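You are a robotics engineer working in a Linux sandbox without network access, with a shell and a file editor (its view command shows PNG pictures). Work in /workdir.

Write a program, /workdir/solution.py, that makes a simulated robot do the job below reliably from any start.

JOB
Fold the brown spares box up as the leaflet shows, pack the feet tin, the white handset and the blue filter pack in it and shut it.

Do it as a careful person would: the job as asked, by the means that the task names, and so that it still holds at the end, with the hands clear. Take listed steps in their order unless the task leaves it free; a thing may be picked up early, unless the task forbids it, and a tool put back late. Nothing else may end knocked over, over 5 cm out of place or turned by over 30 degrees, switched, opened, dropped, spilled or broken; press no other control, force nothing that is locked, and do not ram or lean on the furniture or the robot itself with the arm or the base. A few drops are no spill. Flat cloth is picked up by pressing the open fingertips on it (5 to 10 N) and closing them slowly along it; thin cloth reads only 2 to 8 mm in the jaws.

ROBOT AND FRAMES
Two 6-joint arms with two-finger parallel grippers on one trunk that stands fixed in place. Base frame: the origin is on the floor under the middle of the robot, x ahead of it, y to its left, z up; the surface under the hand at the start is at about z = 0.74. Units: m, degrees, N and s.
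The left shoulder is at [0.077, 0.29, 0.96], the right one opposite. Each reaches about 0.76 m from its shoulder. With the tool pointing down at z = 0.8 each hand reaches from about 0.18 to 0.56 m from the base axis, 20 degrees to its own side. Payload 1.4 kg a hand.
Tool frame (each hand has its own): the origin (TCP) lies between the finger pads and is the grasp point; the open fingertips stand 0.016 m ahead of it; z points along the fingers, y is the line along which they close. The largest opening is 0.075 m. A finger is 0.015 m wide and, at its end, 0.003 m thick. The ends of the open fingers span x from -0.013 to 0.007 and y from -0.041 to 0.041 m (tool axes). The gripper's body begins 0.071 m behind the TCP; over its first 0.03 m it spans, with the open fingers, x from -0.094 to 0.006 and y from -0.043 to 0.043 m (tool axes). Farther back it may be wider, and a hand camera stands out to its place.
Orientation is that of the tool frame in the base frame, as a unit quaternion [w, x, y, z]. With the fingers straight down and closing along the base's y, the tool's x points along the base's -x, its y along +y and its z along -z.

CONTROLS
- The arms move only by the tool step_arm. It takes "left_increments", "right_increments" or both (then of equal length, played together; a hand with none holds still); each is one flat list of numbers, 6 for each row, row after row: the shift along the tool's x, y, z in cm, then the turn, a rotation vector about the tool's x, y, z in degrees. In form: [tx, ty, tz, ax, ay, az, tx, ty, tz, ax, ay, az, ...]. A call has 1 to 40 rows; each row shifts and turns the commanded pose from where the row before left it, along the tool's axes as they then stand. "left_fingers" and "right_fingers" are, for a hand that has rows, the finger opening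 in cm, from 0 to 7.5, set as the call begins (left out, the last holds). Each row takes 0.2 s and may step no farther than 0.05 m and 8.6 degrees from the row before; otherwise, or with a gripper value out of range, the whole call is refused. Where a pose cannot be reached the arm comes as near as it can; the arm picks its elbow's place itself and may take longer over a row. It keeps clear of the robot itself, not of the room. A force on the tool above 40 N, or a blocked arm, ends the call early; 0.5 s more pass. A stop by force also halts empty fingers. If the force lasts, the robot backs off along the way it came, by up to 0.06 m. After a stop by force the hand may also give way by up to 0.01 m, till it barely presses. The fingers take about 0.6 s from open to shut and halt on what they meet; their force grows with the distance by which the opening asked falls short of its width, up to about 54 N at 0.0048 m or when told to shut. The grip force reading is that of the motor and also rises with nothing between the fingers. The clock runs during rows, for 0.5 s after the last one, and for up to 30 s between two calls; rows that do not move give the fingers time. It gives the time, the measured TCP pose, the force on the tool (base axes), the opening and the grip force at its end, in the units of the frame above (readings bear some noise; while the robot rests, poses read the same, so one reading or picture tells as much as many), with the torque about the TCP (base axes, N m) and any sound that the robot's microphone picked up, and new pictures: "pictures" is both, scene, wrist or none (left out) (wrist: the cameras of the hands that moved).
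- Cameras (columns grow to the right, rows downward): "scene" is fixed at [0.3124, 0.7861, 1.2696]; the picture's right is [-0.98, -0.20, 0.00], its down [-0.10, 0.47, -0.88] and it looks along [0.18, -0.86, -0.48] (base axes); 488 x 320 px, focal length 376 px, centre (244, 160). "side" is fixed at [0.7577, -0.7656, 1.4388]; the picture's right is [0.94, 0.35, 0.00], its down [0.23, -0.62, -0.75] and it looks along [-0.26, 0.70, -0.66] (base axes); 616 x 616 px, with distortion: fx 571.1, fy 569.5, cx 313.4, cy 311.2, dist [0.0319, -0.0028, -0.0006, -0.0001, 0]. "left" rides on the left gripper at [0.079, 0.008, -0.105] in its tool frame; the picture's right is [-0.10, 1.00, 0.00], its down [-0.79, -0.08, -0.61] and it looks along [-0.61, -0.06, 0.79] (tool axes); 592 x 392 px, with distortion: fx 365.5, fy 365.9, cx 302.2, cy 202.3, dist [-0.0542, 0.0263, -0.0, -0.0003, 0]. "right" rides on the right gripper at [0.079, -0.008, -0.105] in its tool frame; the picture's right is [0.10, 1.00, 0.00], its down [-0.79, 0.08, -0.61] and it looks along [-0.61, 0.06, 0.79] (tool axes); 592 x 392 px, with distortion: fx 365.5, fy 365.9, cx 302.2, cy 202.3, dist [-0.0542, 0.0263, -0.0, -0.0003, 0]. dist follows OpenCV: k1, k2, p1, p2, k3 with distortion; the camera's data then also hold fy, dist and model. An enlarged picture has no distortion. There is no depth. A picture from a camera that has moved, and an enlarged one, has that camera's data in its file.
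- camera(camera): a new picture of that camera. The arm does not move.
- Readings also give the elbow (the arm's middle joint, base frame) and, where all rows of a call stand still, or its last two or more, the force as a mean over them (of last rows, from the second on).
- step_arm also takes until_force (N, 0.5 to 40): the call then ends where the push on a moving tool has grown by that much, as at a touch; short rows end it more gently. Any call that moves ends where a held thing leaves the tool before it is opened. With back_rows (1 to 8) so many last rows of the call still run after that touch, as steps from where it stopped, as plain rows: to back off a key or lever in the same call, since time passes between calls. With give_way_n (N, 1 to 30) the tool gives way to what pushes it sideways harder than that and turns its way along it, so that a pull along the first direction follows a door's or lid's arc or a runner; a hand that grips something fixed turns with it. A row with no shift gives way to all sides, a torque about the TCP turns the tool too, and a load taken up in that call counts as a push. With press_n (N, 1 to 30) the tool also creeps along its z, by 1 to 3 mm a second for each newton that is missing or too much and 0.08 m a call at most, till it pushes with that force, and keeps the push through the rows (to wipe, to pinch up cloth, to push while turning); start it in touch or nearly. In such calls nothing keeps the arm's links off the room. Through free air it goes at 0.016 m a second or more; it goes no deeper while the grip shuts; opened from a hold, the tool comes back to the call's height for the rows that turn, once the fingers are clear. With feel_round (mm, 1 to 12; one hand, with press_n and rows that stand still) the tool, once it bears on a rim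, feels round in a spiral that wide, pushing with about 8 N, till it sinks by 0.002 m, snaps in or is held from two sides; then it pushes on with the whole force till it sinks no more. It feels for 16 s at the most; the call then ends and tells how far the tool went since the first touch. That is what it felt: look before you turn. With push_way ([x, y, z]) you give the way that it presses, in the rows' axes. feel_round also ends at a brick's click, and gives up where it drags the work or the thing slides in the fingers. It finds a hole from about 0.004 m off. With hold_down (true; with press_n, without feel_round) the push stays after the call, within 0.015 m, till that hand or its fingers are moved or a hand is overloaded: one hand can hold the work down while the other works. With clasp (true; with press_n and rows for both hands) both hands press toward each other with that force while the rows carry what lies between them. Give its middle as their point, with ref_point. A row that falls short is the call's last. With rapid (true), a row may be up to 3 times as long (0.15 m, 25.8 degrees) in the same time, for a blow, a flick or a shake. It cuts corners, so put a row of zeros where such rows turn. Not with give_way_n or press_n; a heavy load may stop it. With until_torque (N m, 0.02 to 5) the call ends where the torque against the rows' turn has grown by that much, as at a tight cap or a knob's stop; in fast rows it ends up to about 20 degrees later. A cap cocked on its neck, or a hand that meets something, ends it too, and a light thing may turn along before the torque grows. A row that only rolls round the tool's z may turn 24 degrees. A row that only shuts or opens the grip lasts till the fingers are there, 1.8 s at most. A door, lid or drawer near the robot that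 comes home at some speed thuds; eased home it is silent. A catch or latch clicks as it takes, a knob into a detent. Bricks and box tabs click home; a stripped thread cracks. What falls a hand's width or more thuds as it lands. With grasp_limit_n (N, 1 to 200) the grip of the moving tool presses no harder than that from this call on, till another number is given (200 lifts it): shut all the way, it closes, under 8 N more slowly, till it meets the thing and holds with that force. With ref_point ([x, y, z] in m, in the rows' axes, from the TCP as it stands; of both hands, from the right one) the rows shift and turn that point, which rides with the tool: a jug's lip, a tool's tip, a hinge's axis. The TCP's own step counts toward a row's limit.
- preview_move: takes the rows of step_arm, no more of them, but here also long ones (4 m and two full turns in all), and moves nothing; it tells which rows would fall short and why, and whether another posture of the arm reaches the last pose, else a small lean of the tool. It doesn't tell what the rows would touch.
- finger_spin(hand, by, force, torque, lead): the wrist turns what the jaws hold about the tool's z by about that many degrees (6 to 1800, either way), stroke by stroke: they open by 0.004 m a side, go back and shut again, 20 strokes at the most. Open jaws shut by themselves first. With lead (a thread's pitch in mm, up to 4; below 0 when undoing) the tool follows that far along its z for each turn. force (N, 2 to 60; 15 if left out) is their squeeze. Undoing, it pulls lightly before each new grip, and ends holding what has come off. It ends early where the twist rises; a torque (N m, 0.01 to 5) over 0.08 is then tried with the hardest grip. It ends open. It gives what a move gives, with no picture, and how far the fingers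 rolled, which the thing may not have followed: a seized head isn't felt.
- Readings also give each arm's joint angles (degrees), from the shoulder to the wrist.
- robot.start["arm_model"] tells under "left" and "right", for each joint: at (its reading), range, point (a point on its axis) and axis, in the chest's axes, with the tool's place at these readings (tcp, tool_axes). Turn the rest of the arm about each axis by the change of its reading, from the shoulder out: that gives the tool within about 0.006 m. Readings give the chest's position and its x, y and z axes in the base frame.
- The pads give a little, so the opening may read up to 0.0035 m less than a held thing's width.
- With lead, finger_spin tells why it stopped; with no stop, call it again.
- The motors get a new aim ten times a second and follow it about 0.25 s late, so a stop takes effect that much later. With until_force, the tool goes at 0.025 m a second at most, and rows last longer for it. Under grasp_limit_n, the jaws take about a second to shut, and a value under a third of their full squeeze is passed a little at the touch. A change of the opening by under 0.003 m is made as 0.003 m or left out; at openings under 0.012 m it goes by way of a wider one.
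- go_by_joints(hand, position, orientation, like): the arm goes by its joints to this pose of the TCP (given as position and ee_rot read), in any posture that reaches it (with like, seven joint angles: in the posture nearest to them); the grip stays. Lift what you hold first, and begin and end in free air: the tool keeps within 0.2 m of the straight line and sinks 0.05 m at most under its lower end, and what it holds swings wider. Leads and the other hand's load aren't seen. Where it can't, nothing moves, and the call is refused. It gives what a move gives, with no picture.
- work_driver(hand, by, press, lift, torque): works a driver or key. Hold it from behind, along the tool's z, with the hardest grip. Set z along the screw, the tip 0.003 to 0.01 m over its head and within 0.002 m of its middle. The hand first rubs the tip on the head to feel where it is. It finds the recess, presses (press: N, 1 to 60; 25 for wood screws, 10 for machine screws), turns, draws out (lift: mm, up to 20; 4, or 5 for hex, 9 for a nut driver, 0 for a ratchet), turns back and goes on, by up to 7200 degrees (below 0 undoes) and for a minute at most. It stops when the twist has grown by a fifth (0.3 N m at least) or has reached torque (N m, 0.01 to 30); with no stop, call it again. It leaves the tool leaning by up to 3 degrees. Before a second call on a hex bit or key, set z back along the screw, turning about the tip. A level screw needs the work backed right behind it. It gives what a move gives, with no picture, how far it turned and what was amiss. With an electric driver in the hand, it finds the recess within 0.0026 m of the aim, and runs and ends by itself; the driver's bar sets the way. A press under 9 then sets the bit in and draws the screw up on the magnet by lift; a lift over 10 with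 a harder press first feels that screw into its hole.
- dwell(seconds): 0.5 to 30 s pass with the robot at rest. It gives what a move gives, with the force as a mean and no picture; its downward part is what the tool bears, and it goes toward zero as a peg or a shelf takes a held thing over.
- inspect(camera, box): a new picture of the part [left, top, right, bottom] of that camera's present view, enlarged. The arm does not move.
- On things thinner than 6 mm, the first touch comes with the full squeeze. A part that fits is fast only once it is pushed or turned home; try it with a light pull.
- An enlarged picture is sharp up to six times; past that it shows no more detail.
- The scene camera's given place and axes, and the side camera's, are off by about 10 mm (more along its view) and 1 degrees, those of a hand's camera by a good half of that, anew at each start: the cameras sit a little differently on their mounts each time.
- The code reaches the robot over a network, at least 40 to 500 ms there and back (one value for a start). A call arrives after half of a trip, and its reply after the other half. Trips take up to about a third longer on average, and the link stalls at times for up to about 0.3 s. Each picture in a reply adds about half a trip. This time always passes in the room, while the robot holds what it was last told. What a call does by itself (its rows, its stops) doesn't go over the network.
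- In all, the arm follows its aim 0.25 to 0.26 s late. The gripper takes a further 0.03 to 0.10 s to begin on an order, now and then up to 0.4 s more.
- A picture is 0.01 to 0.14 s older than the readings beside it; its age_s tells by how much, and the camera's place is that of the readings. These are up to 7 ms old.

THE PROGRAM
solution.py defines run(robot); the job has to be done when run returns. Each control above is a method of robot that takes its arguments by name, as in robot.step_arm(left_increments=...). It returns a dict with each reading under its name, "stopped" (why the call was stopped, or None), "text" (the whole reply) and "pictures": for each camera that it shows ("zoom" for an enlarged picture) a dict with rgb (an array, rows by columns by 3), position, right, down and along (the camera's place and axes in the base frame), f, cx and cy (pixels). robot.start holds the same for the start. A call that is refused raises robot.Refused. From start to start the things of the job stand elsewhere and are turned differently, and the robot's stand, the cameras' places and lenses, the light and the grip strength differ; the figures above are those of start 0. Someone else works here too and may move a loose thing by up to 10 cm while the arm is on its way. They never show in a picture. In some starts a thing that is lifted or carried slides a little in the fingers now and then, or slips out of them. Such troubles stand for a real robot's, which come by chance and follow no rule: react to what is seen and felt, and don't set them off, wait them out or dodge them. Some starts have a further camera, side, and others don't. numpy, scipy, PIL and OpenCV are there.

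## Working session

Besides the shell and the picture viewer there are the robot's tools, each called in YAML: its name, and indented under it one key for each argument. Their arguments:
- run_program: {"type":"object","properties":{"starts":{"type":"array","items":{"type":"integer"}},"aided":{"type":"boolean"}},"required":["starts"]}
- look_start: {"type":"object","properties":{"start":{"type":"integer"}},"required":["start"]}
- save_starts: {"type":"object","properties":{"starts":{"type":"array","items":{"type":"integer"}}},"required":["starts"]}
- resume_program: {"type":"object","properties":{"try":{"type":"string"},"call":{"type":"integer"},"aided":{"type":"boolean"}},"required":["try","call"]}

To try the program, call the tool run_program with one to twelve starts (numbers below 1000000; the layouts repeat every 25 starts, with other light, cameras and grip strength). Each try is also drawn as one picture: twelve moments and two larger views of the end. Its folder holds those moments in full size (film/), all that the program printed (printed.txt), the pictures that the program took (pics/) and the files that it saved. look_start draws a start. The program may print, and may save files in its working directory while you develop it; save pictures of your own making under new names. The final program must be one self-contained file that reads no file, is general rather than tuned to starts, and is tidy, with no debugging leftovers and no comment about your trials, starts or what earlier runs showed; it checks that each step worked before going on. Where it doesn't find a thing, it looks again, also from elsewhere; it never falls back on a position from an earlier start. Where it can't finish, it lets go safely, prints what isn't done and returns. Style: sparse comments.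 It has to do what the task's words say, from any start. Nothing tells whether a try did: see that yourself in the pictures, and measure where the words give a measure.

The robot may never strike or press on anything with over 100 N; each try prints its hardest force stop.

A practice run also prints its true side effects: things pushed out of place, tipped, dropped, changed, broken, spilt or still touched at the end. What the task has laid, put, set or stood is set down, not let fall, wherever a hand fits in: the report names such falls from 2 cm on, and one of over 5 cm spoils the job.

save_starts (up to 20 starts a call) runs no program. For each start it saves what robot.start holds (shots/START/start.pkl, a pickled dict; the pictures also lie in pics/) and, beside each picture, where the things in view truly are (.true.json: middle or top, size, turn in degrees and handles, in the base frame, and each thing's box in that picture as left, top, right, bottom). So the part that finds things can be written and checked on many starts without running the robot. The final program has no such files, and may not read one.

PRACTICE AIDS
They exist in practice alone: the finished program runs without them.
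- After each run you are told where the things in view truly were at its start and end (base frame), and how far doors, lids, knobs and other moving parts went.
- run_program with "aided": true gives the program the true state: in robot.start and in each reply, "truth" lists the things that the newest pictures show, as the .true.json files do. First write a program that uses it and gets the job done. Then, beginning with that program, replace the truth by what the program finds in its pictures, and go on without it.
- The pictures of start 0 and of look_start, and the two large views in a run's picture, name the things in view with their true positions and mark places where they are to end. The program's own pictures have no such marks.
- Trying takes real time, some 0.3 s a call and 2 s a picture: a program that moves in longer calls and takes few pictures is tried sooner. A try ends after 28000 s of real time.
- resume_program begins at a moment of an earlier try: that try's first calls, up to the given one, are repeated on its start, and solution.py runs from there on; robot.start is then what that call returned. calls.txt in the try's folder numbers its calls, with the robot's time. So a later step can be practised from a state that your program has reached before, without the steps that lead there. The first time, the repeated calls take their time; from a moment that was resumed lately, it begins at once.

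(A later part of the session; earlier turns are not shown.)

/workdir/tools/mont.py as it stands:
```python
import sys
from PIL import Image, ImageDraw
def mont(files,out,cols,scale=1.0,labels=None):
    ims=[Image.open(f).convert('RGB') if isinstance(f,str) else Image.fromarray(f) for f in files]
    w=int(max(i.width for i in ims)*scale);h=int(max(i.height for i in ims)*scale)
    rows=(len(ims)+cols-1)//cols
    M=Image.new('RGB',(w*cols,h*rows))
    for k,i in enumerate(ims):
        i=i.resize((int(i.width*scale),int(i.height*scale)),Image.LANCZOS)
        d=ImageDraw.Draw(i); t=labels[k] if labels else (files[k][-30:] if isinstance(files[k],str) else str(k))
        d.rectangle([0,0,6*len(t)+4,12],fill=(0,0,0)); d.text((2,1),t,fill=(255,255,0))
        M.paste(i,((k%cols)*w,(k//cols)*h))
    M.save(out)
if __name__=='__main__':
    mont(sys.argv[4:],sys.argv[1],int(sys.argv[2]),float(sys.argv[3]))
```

View /workdir/view/a.png

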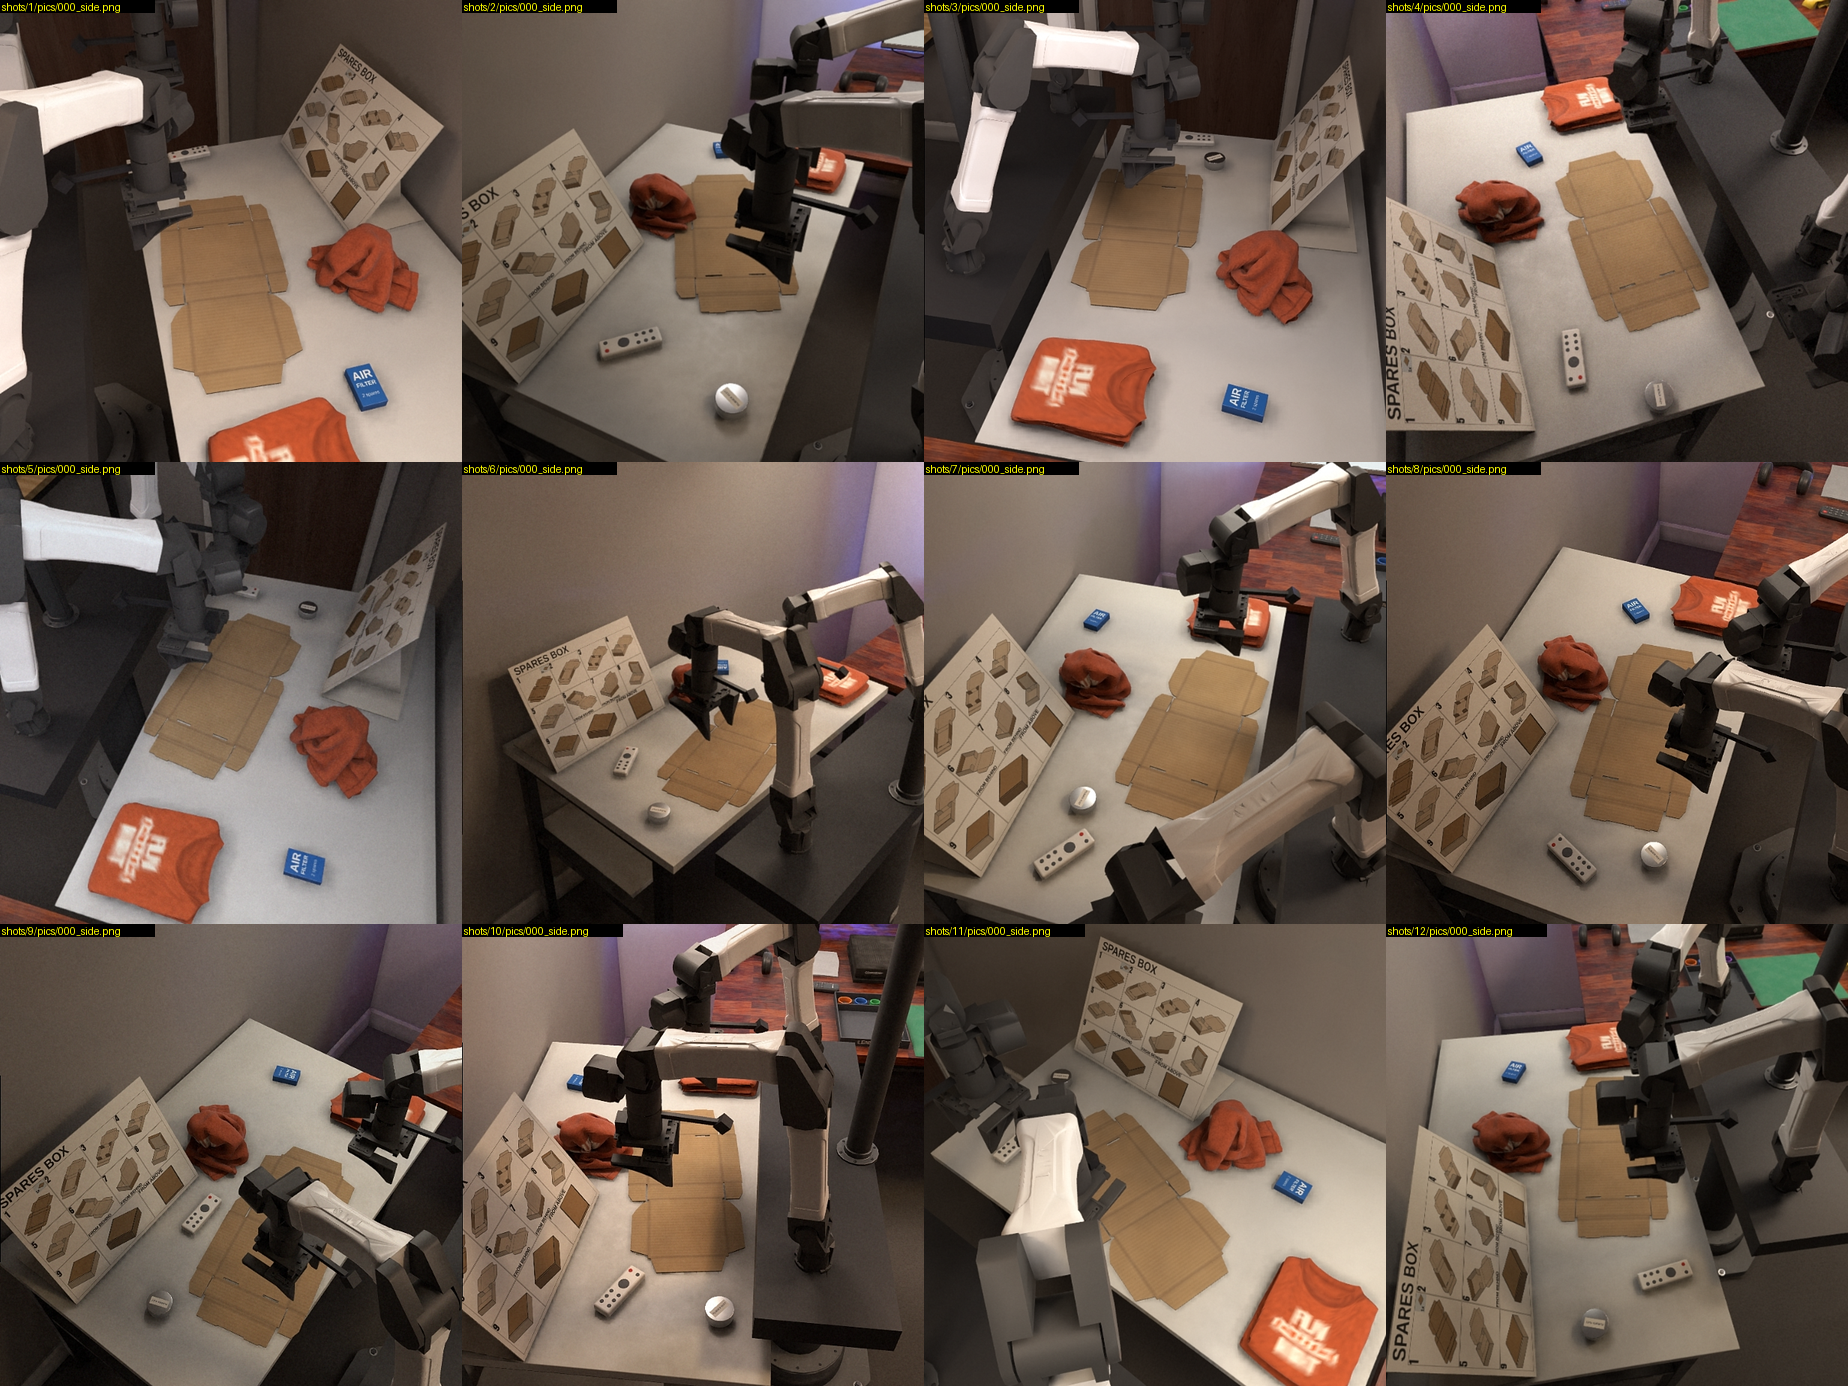

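View /workdir/view/c.png

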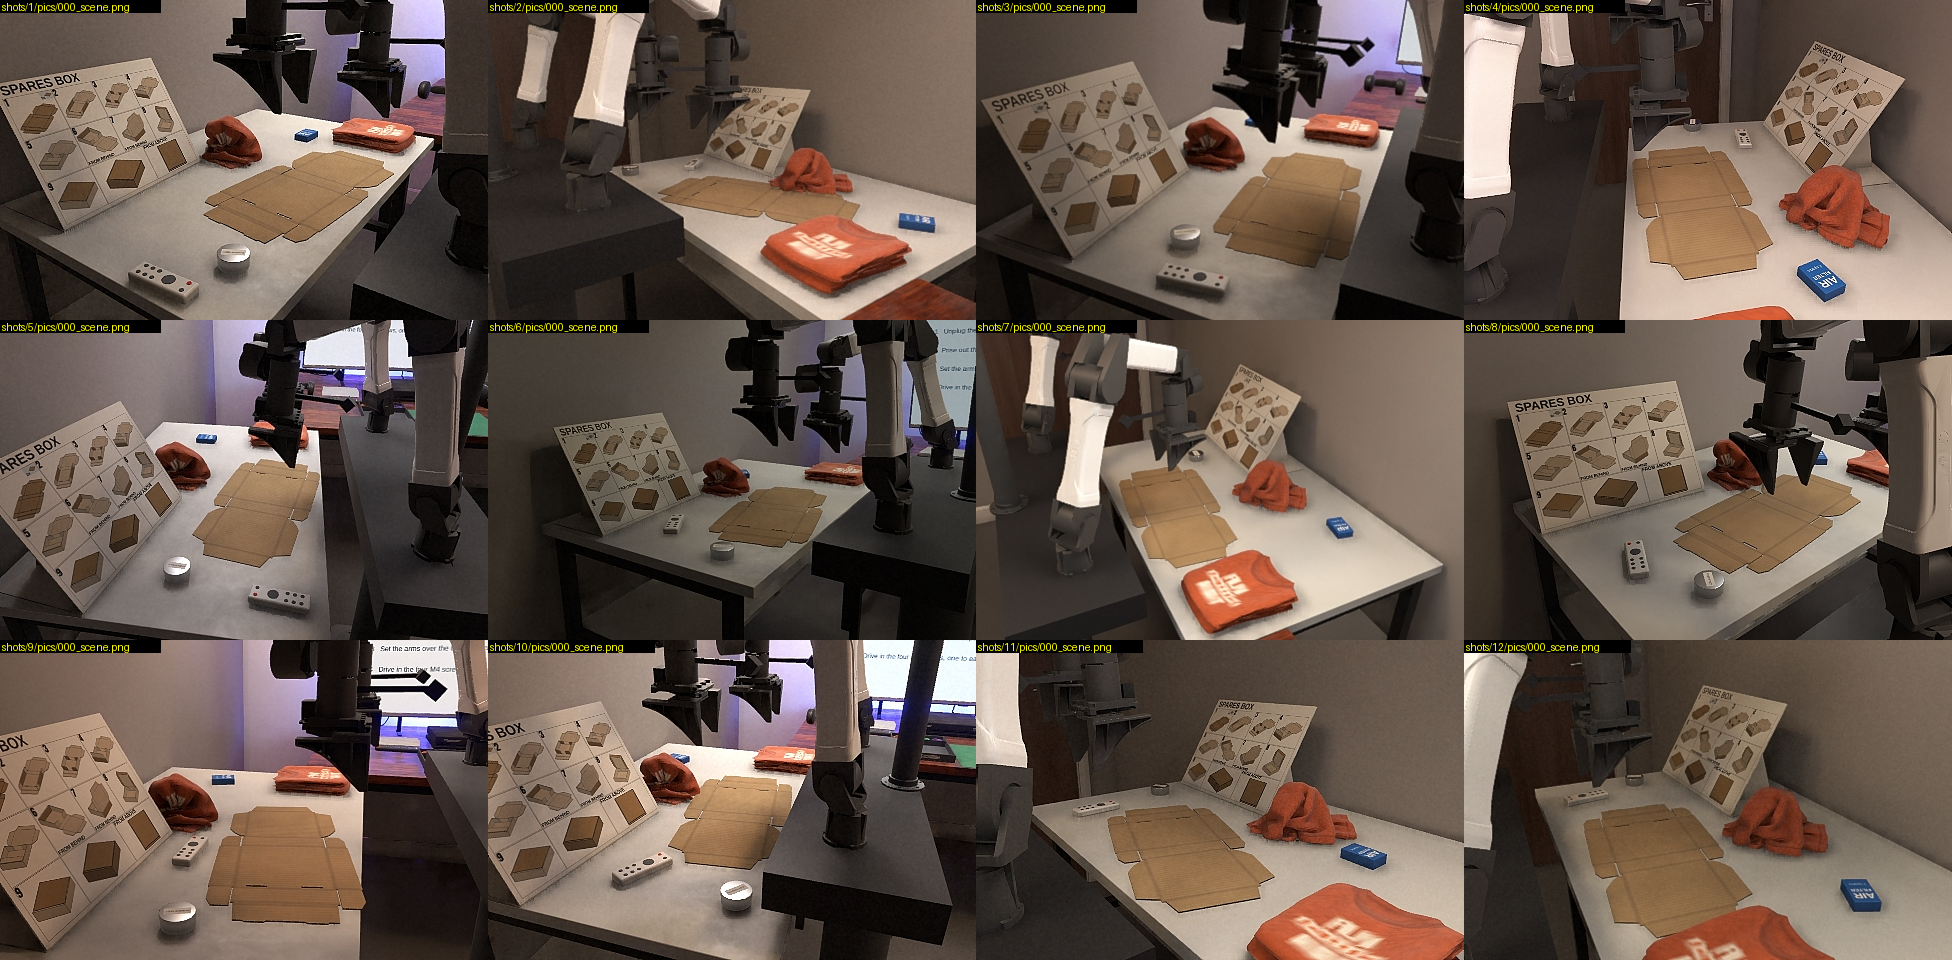

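```bash
cd /workdir; cat > solution.py <<'E'
import numpy as np, pickle
def run(robot):
    print([a for a in dir(robot) if not a.startswith('_')])
    print(robot.start.get('truth'))
    r=robot.inspect(camera='side', box=[195,10,435,270])
    print({k:(v if k!='rgb' else v.shape) for k,v in r['pictures']['zoom'].items()}, r.keys())
    for b in ([215,40,315,140],[290,60,410,180],[195,90,305,200],[270,120,390,250]):
        robot.inspect(camera='side', box=b)
    r=robot.inspect(camera='side', box=[190,230,420,520])
    r=robot.inspect(camera='scene', box=[200,50,345,185])
    r=robot.inspect(camera='scene', box=[60,0,200,140])
E
```

```text
(no output)
```

run_program:
  starts: [11]
  aided: true

```text
start 11: the program ran to its end; ended at 1 s after 8 calls; force stops 0; side effects: none; picture: runs/003_start11/film.png
truly, at the start (base frame, m): brown spares box middle [0.482, 0.05, 0.741], turned 160.0 degrees; feet tin middle [0.63, 0.345, 0.752], turned -61.0 degrees; brown spares box inside top [0.481, 0.048, 0.743], turned 160.0 degrees; white handset middle [0.409, 0.289, 0.748], turned -88.0 degrees; blue filter pack middle [0.684, -0.303, 0.75], turned -180.0 degrees; brown spares box right back ear middle [0.343, -0.016, 0.741], turned to 0.0 degrees (shut 90.0, open 0.0); brown spares box right lid wing middle [0.316, -0.121, 0.741], turned to 0.0 degrees (shut 90.0, open 0.0); brown spares box right side middle [0.379, 0.086, 0.741], turned to 0.0 degrees (shut 90.0, open 0.0); brown spares box lid middle [0.41, -0.151, 0.741], turned to -0.0 degrees (shut 90.0, open 0.0); brown spares box back wall middle [0.445, -0.053, 0.741], turned to -0.0 degrees (shut 90.0, open 0.0); brown spares box right front ear middle [0.416, 0.191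, 0.741], turned to -0.0 degrees (shut 90.0, open 0.0); brown spares box lid flap middle [0.377, -0.245, 0.741], turned to 0.0 degrees (shut 90.0, open 0.0); brown spares box front wall middle [0.518, 0.153, 0.741], turned to -0.0 degrees (shut 90.0, open 0.0); brown spares box left lid wing middle [0.503, -0.188, 0.741], turned to 0.0 degrees (shut 90.0, open 0.0); brown spares box wall top middle [0.527, 0.177, 0.741], turned to 0.0 degrees (shut 90.0, open 0.0); brown spares box left back ear middle [0.548, -0.089, 0.741], turned to 0.0 degrees (shut 90.0, open 0.0)
truly, at the end (base frame, m): brown spares box middle [0.482, 0.05, 0.741], turned 160.0 degrees; feet tin middle [0.63, 0.345, 0.752], turned -61.0 degrees; brown spares box inside top [0.481, 0.048, 0.743], turned 160.0 degrees; white handset middle [0.409, 0.289, 0.748], turned -88.0 degrees; blue filter pack middle [0.684, -0.303, 0.75], turned -180.0 degrees; brown spares box right back ear middle [0.343, -0.016, 0.741], turned to 0.0 degrees (shut 90.0, open 0.0); brown spares box right lid wing middle [0.316, -0.121, 0.741], turned to 0.0 degrees (shut 90.0, open 0.0); brown spares box right side middle [0.379, 0.086, 0.741], turned to 0.0 degrees (shut 90.0, open 0.0); brown spares box back wall middle [0.445, -0.053, 0.741], turned to -0.0 degrees (shut 90.0, open 0.0); brown spares box lid middle [0.41, -0.151, 0.741], turned to -0.0 degrees (shut 90.0, open 0.0); brown spares box right front ear middle [0.416, 0.191, 0.741], turned to -0.0 degrees (shut 90.0, open 0.0); brown spares box lid flap middle [0.377, -0.245, 0.741], turned to 0.0 degrees (shut 90.0, open 0.0); brown spares box front wall middle [0.518, 0.153, 0.741], turned to -0.0 degrees (shut 90.0, open 0.0); brown spares box left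 lid wing middle [0.503, -0.188, 0.741], turned to 0.0 degrees (shut 90.0, open 0.0); brown spares box wall top middle [0.527, 0.177, 0.741], turned to 0.0 degrees (shut 90.0, open 0.0); brown spares box left back ear middle [0.548, -0.089, 0.741], turned to 0.0 degrees (shut 90.0, open 0.0)
truly, parts that move: brown spares box right back ear turns from 90 (shut) to 0 (open) degrees: 0 at the start, 0 to 0 on the way, 0 at the end; brown spares box right lid wing turns from 90 (shut) to 0 (open) degrees: 0 at the start, 0 to 0 on the way, 0 at the end; brown spares box right side turns from 90 (shut) to 0 (open) degrees: 0 at the start, 0 to 0 on the way, 0 at the end; brown spares box lid turns from 90 (shut) to 0 (open) degrees: -0 at the start, -0 to -0 on the way, -0 at the end; brown spares box back wall turns from 90 (shut) to 0 (open) degrees: -0 at the start, -0 to -0 on the way, -0 at the end; brown spares box right front ear turns from 90 (shut) to 0 (open) degrees: -0 at the start, -0 to -0 on the way, -0 at the end; brown spares box lid flap turns from 90 (shut) to 0 (open) degrees: 0 at the start, 0 to 0 on the way, 0 at the end; brown spares box front wall turns from 90 (shut) to 0 (open) degrees: -0 at the start, -0 to -0 on the way, -0 at the end
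 'now': 0.0, 'shut_open': [90.0, 0.0]}, {'name': 'brown spares box right lid wing', 'centre': [0.316, -0.121, 0.741], 'handles': [[0.302, -0.127, 0.741]], 'moves': 'turns', 'axis': [0.33, 0.94, 0.0], 'pivot': [0.333, -0.124, 0.741], 'now': 0.0, 'shut_open': [90.0, 0.0]}, {'name': 'brown spares box right side', 'centre': [0.379, 0.086, 0.741], 'moves': 'turns', 'axis': [0.33, 0.94, 0.0], 'pivot': [0.4, 0.078, 0.741], 'now': 0.0, 'shut_open': [90.0, 0.0]}, {'name': 'brown spares box lid', 'centre': [0.41, -0.151, 0.741], 'moves': 'turns', 'axis': [-0.94, 0.33, 0.0], 'pivot': [0.438, -0.074, 0.741], 'now': -0.0, 'shut_open': [90.0, 0.0]}, {'name': 'brown spares box back wall', 'centre': [0.445, -0.053, 0.741], 'moves': 'turns', 'axis': [-0.94, 0.33, 0.0], 'pivot': [0.453, -0.032, 0.741], 'now': -0.0, 'shut_open': [90.0, 0.0]}, {'name': 'brown spares box right front ear', 'centre': [0.416, 0.191, 0.741], 'handles': [[0.428, 0.211, 0.741]], 'moves': 'turns', 'axis': [0.94, -0.33, 0.0], 'pivot': [0.406, 0.165, 0.741], 'now': -0.0, 'shut_open': [90.0, 0.0]}, {'name': 'brown spares box lid flap', 'centre': [0.377, -0.245, 0.741], 'handles': [[0.374, -0.255, 0.741]], 'moves': 'turns', 'axis': [-0.94, 0.33, 0.0], 'pivot': [0.383, -0.228, 0.741], 'now': 0.0, 'shut_open': [90.0, 0.0]}, {'name': 'brown spares box front wall', 'centre': [0.518, 0.153, 0.741], 'moves': 'turns', 'axis': [0.94, -0.33, 0.0], 'pivot': [0.511, 0.131, 0.741], 'now': -0.0, 'shut_open': [90.0, 0.0]}, {'name': 'brown spares box left lid wing', 'centre': [0.503, -0.188, 0.741], 'handles': [[0.511, -0.201, 0.741]], 'moves': 'turns', 'axis': [-0.33, -0.94, 0.0], 'pivot': [0.488, -0.179, 0.741], 'now': 0.0, 'shut_open': [90.0, 0.0]}, {'name': 'brown spares box wall top', 'centre': [0.527, 0.177, 0.741], 'moves': 'turns',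 'axis': [0.94, -0.33, 0.0], 'pivot': [0.526, 0.174, 0.741], 'now': 0.0, 'shut_open': [90.0, 0.0]}, {'name': 'brown spares box left back ear', 'centre': [0.548, -0.089, 0.741], 'handles': [[0.533, -0.104, 0.741]], 'moves': 'turns', 'axis': [-0.94, 0.33, 0.0], 'pivot': [0.557, -0.066, 0.741], 'now': 0.0, 'shut_open': [90.0, 0.0]}]
{'position': array([ 0.0922, -0.3515,  1.5947]), 'right': array([ 0.5777, -0.8162,  0.    ]), 'down': array([-0.6638, -0.4698, -0.582 ]), 'along': array([ 0.475 ,  0.3362, -0.8132]), 'f': 1402.1, 'cx': 304.1, 'cy': 714.2, 'age_s': 0.076, 'rgb': (616, 616, 3)} dict_keys(['stopped', 'text', '2.39 times; it has an f, cx and cy of its own', 'truth', 'pictures'])
```

```bash
cd /workdir; ls -R runs/003_start11; head -c 600 runs/003_start11/printed.txt; cat runs/003_start11/calls.txt; python3 tools/mont.py view/a.png 2 1.4 runs/003_start11/pics/00[2-5]*zoom.png
```

```text
runs/003_start11:
calls.txt
film
film.png
pics
printed.txt
solution.py

runs/003_start11/film:
00_0s.png
01_0s.png
02_0s.png
03_0s.png
04_0s.png
05_0s.png
06_1s.png
07_1s.png
08_1s.png
09_1s.png
10_1s.png
11_1s.png

runs/003_start11/pics:
000_left.json
000_left.png
000_right.json
000_right.png
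000_scene.json
000_scene.png
000_side.json
000_side.png
001_zoom.json
001_zoom.png
002_zoom.json
002_zoom.png
003_zoom.json
003_zoom.png
004_zoom.json
004_zoom.png
005_zoom.json
005_zoom.png
006_zoom.json
006_zoom.png
007_zoom.json
007_zoom.png
008_zoom.json
008_zoom.png
['Refused', 'start']
[{'name': 'brown spares box', 'centre': [0.482, 0.05, 0.741], 'size': [0.173, 0.173, 0.003], 'yaw': 160.0, 'tilt': 0, 'foot_top_z': [0.74, 0.743]}, {'name': 'feet tin', 'centre': [0.63, 0.345, 0.752], 'size': [0.055, 0.055, 0.024], 'yaw': -61.0, 'tilt': 0, 'foot_top_z': [0.74, 0.764]}, {'name': 'brown spares box inside', 'top': [0.481, 0.048, 0.743], 'size': [0.146, 0.136], 'yaw': 160.0}, {'name': 'white handset', 'centre': [0.409, 0.289, 0.748], 'size': [0.038, 0.115, 0.017], 'yaw': -88.0, 'tilt': 0, 'foot_top_z': [0.74, 0.757]}, {'name': 'blue filter pack', 'centre': [0.1 0.1 s inspect
2 0.3 s inspect
3 0.4 s inspect
4 0.6 s inspect
5 0.8 s inspect
6 0.9 s inspect
7 1.1 s inspect
8 1.3 s inspect
```

View /workdir/view/a.png

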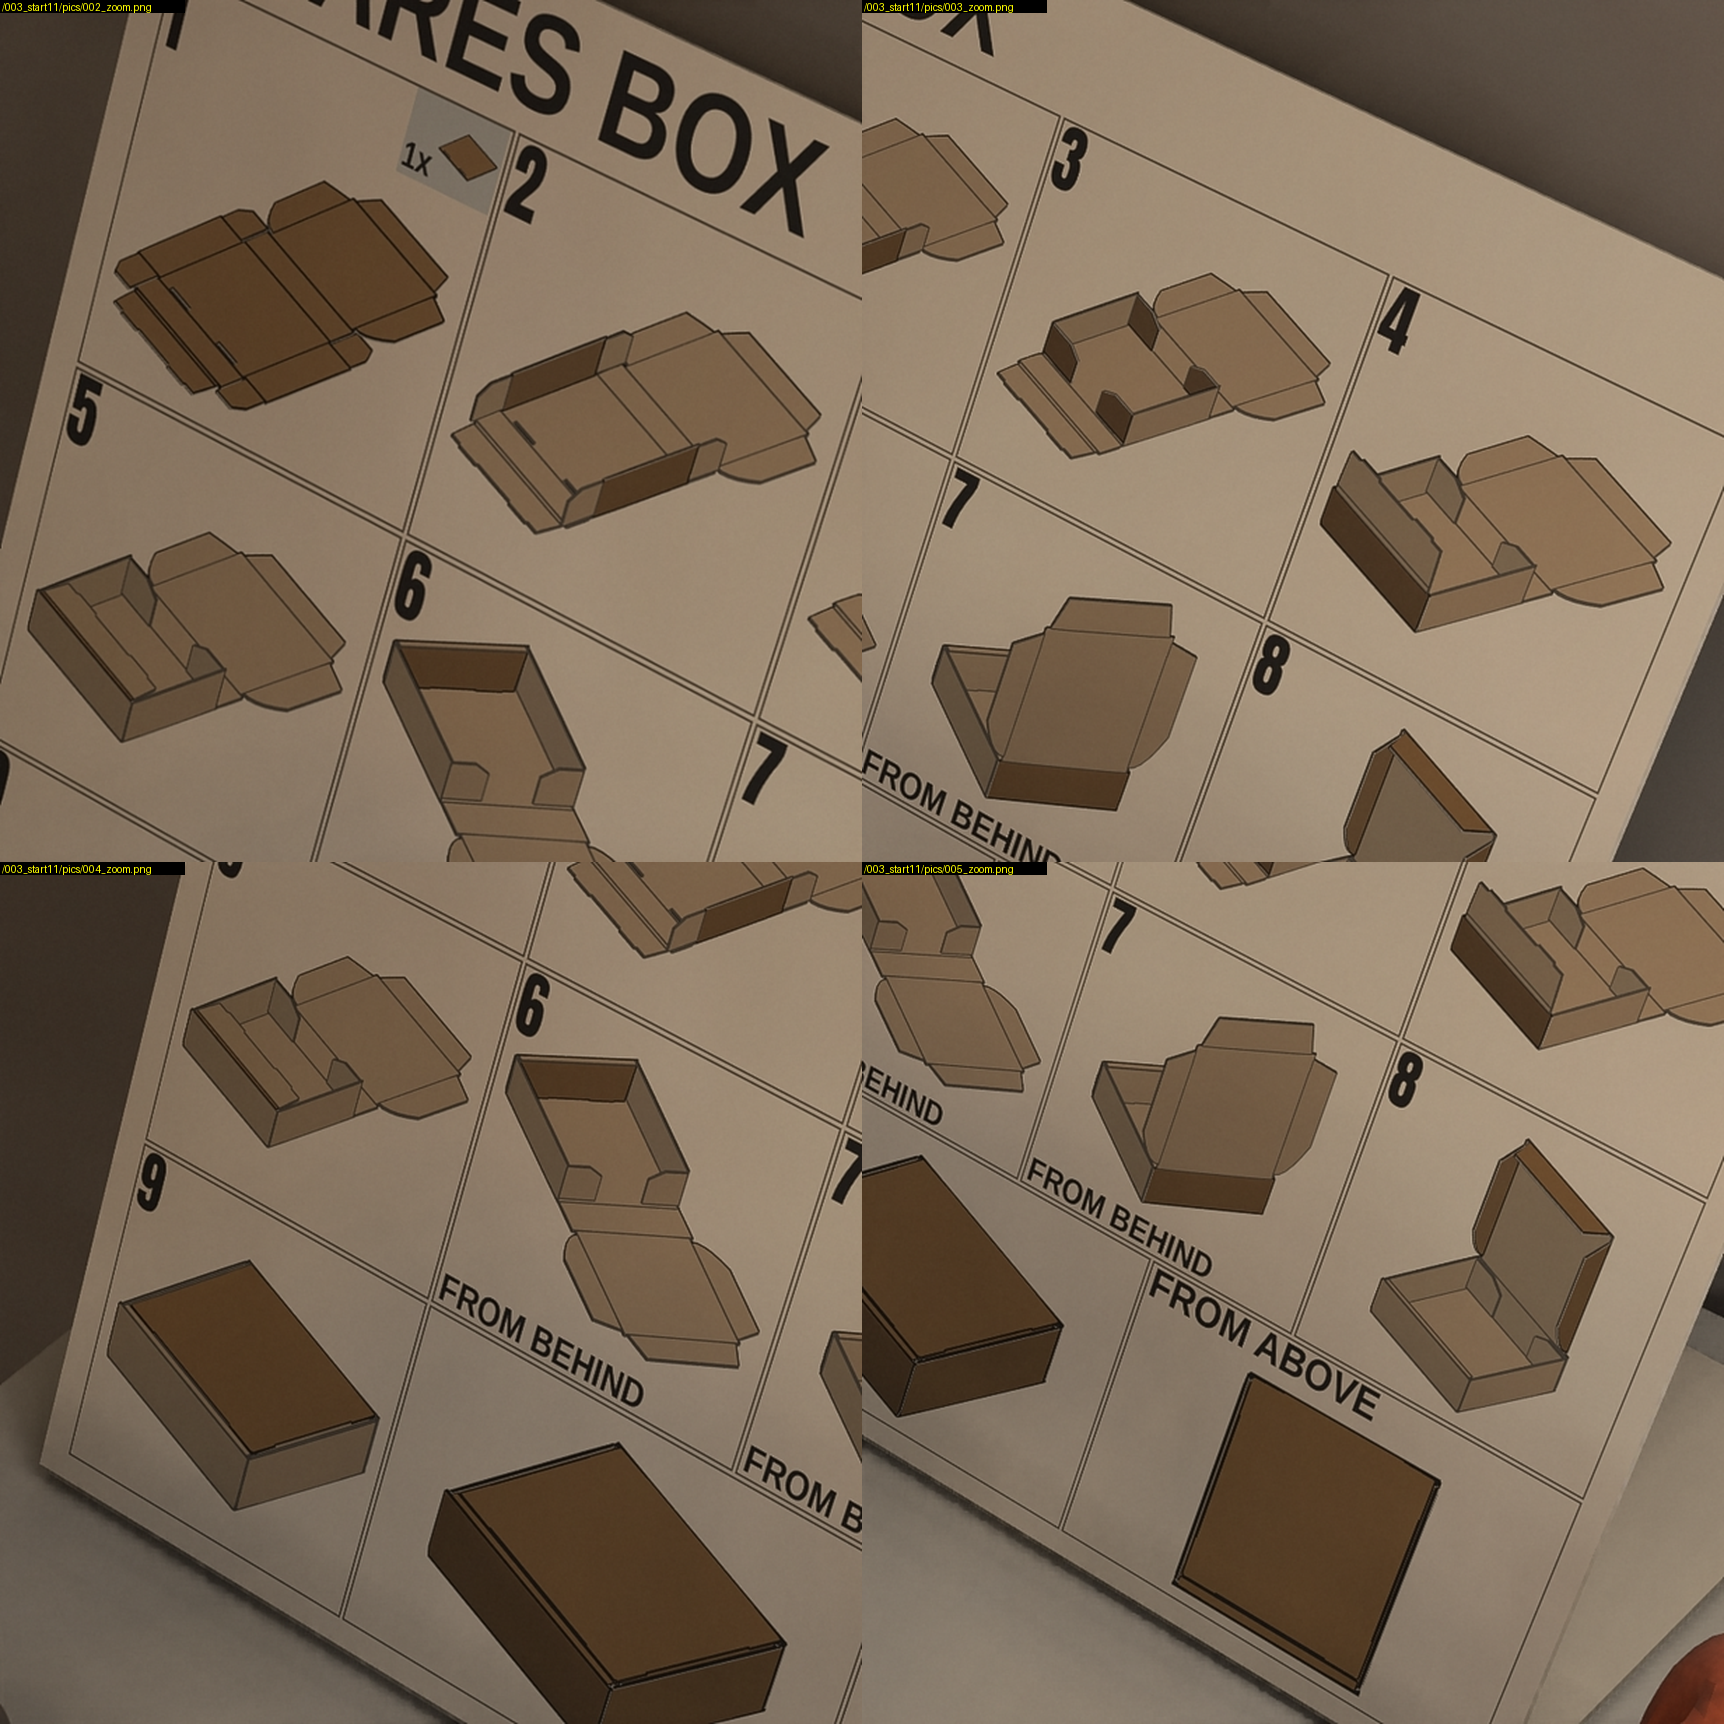

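```bash
cd /workdir; python3 tools/mont.py view/a.png 3 1.0 runs/003_start11/pics/00[6-8]*zoom.png
python3 - <<'E'
import json,glob,pickle,numpy as np,collections
acc=collections.defaultdict(list)
for s in range(25):
    T={}
    for f in glob.glob(f'shots/{s}/pics/*.true.json'):
        for t in json.load(open(f))['things']: T[t['name']]=t
    b=T['brown spares box']
    c=np.array(b['centre'])
    l=np.array(T['brown spares box lid']['centre'])
    f=np.array(T['brown spares box front wall']['centre']) if 'brown spares box front wall' in T else c
    y=(l-f);y[2]=0;y/=np.linalg.norm(y);x=np.array([y[1],-y[0],0]);R=np.array([x,y,[0,0,1]])
    for n,t in T.items():
        if 'moves' in t:
            acc[n[17:]].append(np.r_[R@(np.array(t['centre'])-c),R@(np.array(t['pivot'])-c),R@np.array(t['axis'])/1000,R@(np.array(t.get('handles',[c])[0])-c)])
np.set_printoptions(precision=1,suppress=True,linewidth=200)
for n,a in sorted(acc.items()):
    a=np.array(a)*1000
    print(f'{n:16s}',len(a),a.mean(0),'sd',a.std(0).max().round(1))
E
```

```text
back wall        25 [  0.2 109.4   0.    0.1  86.5   0.    1.   -0.   -0.    0.    0.    0. ] sd 0.4
front wall       24 [   0.2 -109.2    0.     0.1  -86.5    0.    -1.     0.     0.     0.     0.     0. ] sd 0.5
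inner wall       21 [  -0.1 -160.6   -0.     0.1 -138.3    0.    -1.     0.     0.     0.1 -174.7   -0. ] sd 0.5
left back ear    11 [-108.8  108.6    0.1 -109.7   83.4    0.1    1.     0.    -0.   -99.5  127.7    0.1] sd 0.5
left front ear   17 [-109.  -111.7    0.1 -109.6  -83.2    0.1   -1.     0.     0.   -99.8 -133.9    0.1] sd 0.5
left lid wing    11 [ -99.1  216.5   -0.1  -82.   213.6   -0.1    0.     1.     0.  -110.9  226.4   -0.1] sd 0.5
left side        11 [-109.     0.2    0.1  -86.4    0.1    0.1   -0.     1.     0.     0.     0.     0. ] sd 0.5
lid              25 [  0.2 213.4   0.    0.1 131.7   0.    1.   -0.   -0.    0.    0.    0. ] sd 0.4
lid flap         16 [  0.1 312.8   0.    0.2 294.6   0.    1.    0.    0.    0.  323.9   0. ] sd 0.6
right back ear   22 [109.  108.6  -0.  109.8  83.1  -0.    1.   -0.   -0.  104.8 127.7  -0. ] sd 0.5
right front ear  22 [ 108.9 -111.7    0.   109.9  -83.3   -0.    -1.     0.     0.   104.6 -134.     0. ] sd 0.5
right lid wing   24 [ 99.4 216.3   0.   82.2 213.4   0.   -0.   -1.    0.  111.2 226.2   0. ] sd 0.6
right side       23 [109.2   0.   -0.   86.5   0.1  -0.   -0.   -1.    0.    0.    0.    0. ] sd 0.5
wall top         22 [   0.1 -135.1    0.     0.1 -131.6    0.    -1.     0.     0.     0.     0.     0. ] sd 0.5
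```

View /workdir/view/a.png

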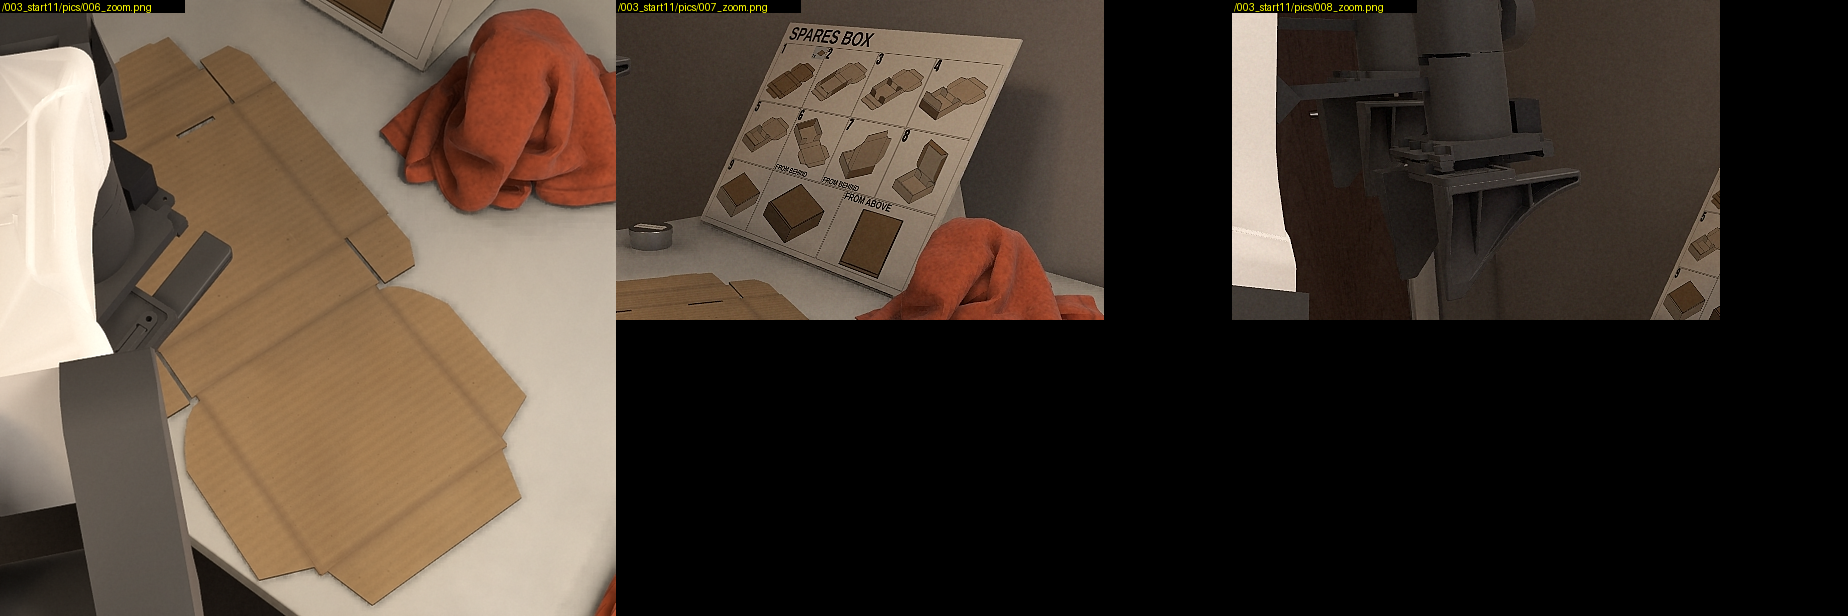

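```bash
cd /workdir; mkdir -p src exp
cat > exp/base0.py <<'E'
import numpy as np, pickle
from scipy.spatial.transform import Rotation as Rot
np.set_printoptions(precision=4,suppress=True,linewidth=200)
def q2R(q): return Rot.from_quat([q[1],q[2],q[3],q[0]]).as_matrix()
class Log:
    def __init__(s,robot):
        s._r=robot; s.start=robot.start; s.Refused=robot.Refused; s.log=[('start',{},s.strip(robot.start))]
    def strip(s,r): return {k:v for k,v in r.items() if k!='pictures'}
    def __getattr__(s,n):
        def f(**k):
            r=getattr(s._r,n)(**k); s.log.append((n,k,s.strip(r))); return r
        return f
    def save(s): pickle.dump(s.log,open('log.pkl','wb'))
E
cat exp/base0.py - > solution.py <<'E'
def run(robot):
    R=Log(robot)
    try:
        z=[0]*6
        for i in range(3): R.step_arm(left_increments=z*2)
        for v in ([0,0,2,0,0,0],[0,0,-2,0,0,0],[-2,0,0,0,0,0],[2,0,0,0,0,0],[0,2,0,0,0,0],[0,-2,0,0,0,0]):
            R.step_arm(left_increments=v*4)
            R.step_arm(left_increments=z*2)
        for v in ([0,.1,0,0,0,0],[0,-.1,0,0,0,0],[.1,0,0,0,0,0],[-.1,0,0,0,0,0],[0,0,.1,0,0,0],[0,0,-.1,0,0,0]):
            for i in range(8): R.step_arm(left_increments=v)
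        R.preview_move(left_increments=[-50,0,0,0,0,0])
        R.preview_move(left_increments=z)
        R.step_arm(left_increments=[0,0,0,0,0,8]*11,right_increments=[0,0,0.5,0,0,0]*11,pictures='both')
        R.camera(camera='left')
        R.inspect(camera='left',box=[148,98,444,294])
        R.inspect(camera='left',box=[0,0,592,392])
        R.dwell(seconds=0.5)
    finally: R.save()
E
```

```text
(no output)
```

run_program:
  starts: [1]
  aided: true

```text
start 1: the program ran to its end; ended at 61 s after 70 calls; force stops 0; side effects: none; picture: runs/004_start1/film.png
truly, at the start (base frame, m): brown spares box middle [0.443, 0.077, 0.741], turned 173.0 degrees; feet tin middle [0.393, 0.348, 0.752], turned 29.0 degrees; brown spares box inside top [0.442, 0.075, 0.743], turned 173.0 degrees; white handset middle [0.449, 0.454, 0.748], turned 94.0 degrees; blue filter pack middle [0.602, -0.309, 0.75], turned -2.0 degrees; brown spares box right back ear middle [0.321, -0.018, 0.741], turned to 0.0 degrees (shut 90.0, open 0.0); brown spares box right lid wing middle [0.318, -0.126, 0.741], turned to 0.0 degrees (shut 90.0, open 0.0); brown spares box right side middle [0.334, 0.09, 0.741], turned to 0.0 degrees (shut 90.0, open 0.0); brown spares box back wall middle [0.43, -0.031, 0.741], turned to -0.0 degrees (shut 90.0, open 0.0); brown spares box lid middle [0.417, -0.135, 0.741], turned to -0.0 degrees (shut 90.0, open 0.0); brown spares box right front ear middle [0.348, 0.201, 0.741], turned to -0.0 degrees (shut 90.0, open 0.0); brown spares box inner wall middle [0.462, 0.237, 0.741], turned to 0.0 degrees (shut 90.0, open 0.0); brown spares box wall top middle [0.459, 0.211, 0.741], turned to 0.0 degrees (shut 90.0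, open 0.0); brown spares box front wall middle [0.456, 0.186, 0.741], turned to -0.0 degrees (shut 90.0, open 0.0); brown spares box lid flap middle [0.405, -0.233, 0.741], turned to 0.0 degrees (shut 90.0, open 0.0); brown spares box left back ear middle [0.538, -0.044, 0.741], turned to 0.0 degrees (shut 90.0, open 0.0)
truly, at the end (base frame, m): brown spares box middle [0.443, 0.077, 0.741], turned 173.0 degrees; feet tin middle [0.393, 0.348, 0.752], turned 29.0 degrees; brown spares box inside top [0.442, 0.075, 0.743], turned 173.0 degrees; white handset middle [0.449, 0.454, 0.748], turned 94.0 degrees; blue filter pack middle [0.602, -0.309, 0.75], turned -2.0 degrees; brown spares box right back ear middle [0.321, -0.018, 0.741], turned to 0.0 degrees (shut 90.0, open 0.0); brown spares box right lid wing middle [0.318, -0.126, 0.741], turned to 0.0 degrees (shut 90.0, open 0.0); brown spares box right side middle [0.334, 0.09, 0.741], turned to 0.0 degrees (shut 90.0, open 0.0); brown spares box back wall middle [0.43, -0.031, 0.741], turned to -0.0 degrees (shut 90.0, open 0.0); brown spares box lid middle [0.417, -0.135, 0.741], turned to -0.0 degrees (shut 90.0, open 0.0); brown spares box right front ear middle [0.348, 0.201, 0.741], turned to -0.0 degrees (shut 90.0, open 0.0); brown spares box lid flap middle [0.405, -0.233, 0.741], turned to 0.0 degrees (shut 90.0, open 0.0); brown spares box left back ear middle [0.538, -0.044, 0.741], turned to 0.0 degrees (shut 90.0, open 0.0); brown spares box inner wall middle [0.462, 0.237, 0.741], turned to 0.0 degrees (shut 90.0, open 0.0); brown spares box left lid wing middle [0.515, -0.15, 0.741], turned to 0.0 degrees (shut 90.0, open 0.0); brown spares box front wall middle [0.456, 0.186, 0.741], turned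 to -0.0 degrees (shut 90.0, open 0.0)
truly, parts that move: brown spares box right back ear turns from 90 (shut) to 0 (open) degrees: 0 at the start, 0 to 0 on the way, 0 at the end; brown spares box right lid wing turns from 90 (shut) to 0 (open) degrees: 0 at the start, 0 to 0 on the way, 0 at the end; brown spares box right side turns from 90 (shut) to 0 (open) degrees: 0 at the start, 0 to 0 on the way, 0 at the end; brown spares box back wall turns from 90 (shut) to 0 (open) degrees: -0 at the start, -0 to -0 on the way, -0 at the end; brown spares box lid turns from 90 (shut) to 0 (open) degrees: -0 at the start, -0 to -0 on the way, -0 at the end; brown spares box right front ear turns from 90 (shut) to 0 (open) degrees: -0 at the start, -0 to -0 on the way, -0 at the end; brown spares box inner wall turns from 90 (shut) to 0 (open) degrees: 0 at the start, 0 to 0 on the way, 0 at the end; brown spares box wall top turns from 90 (shut) to 0 (open) degrees: 0 at the start, 0 to 0 on the way, 0 at the end
```

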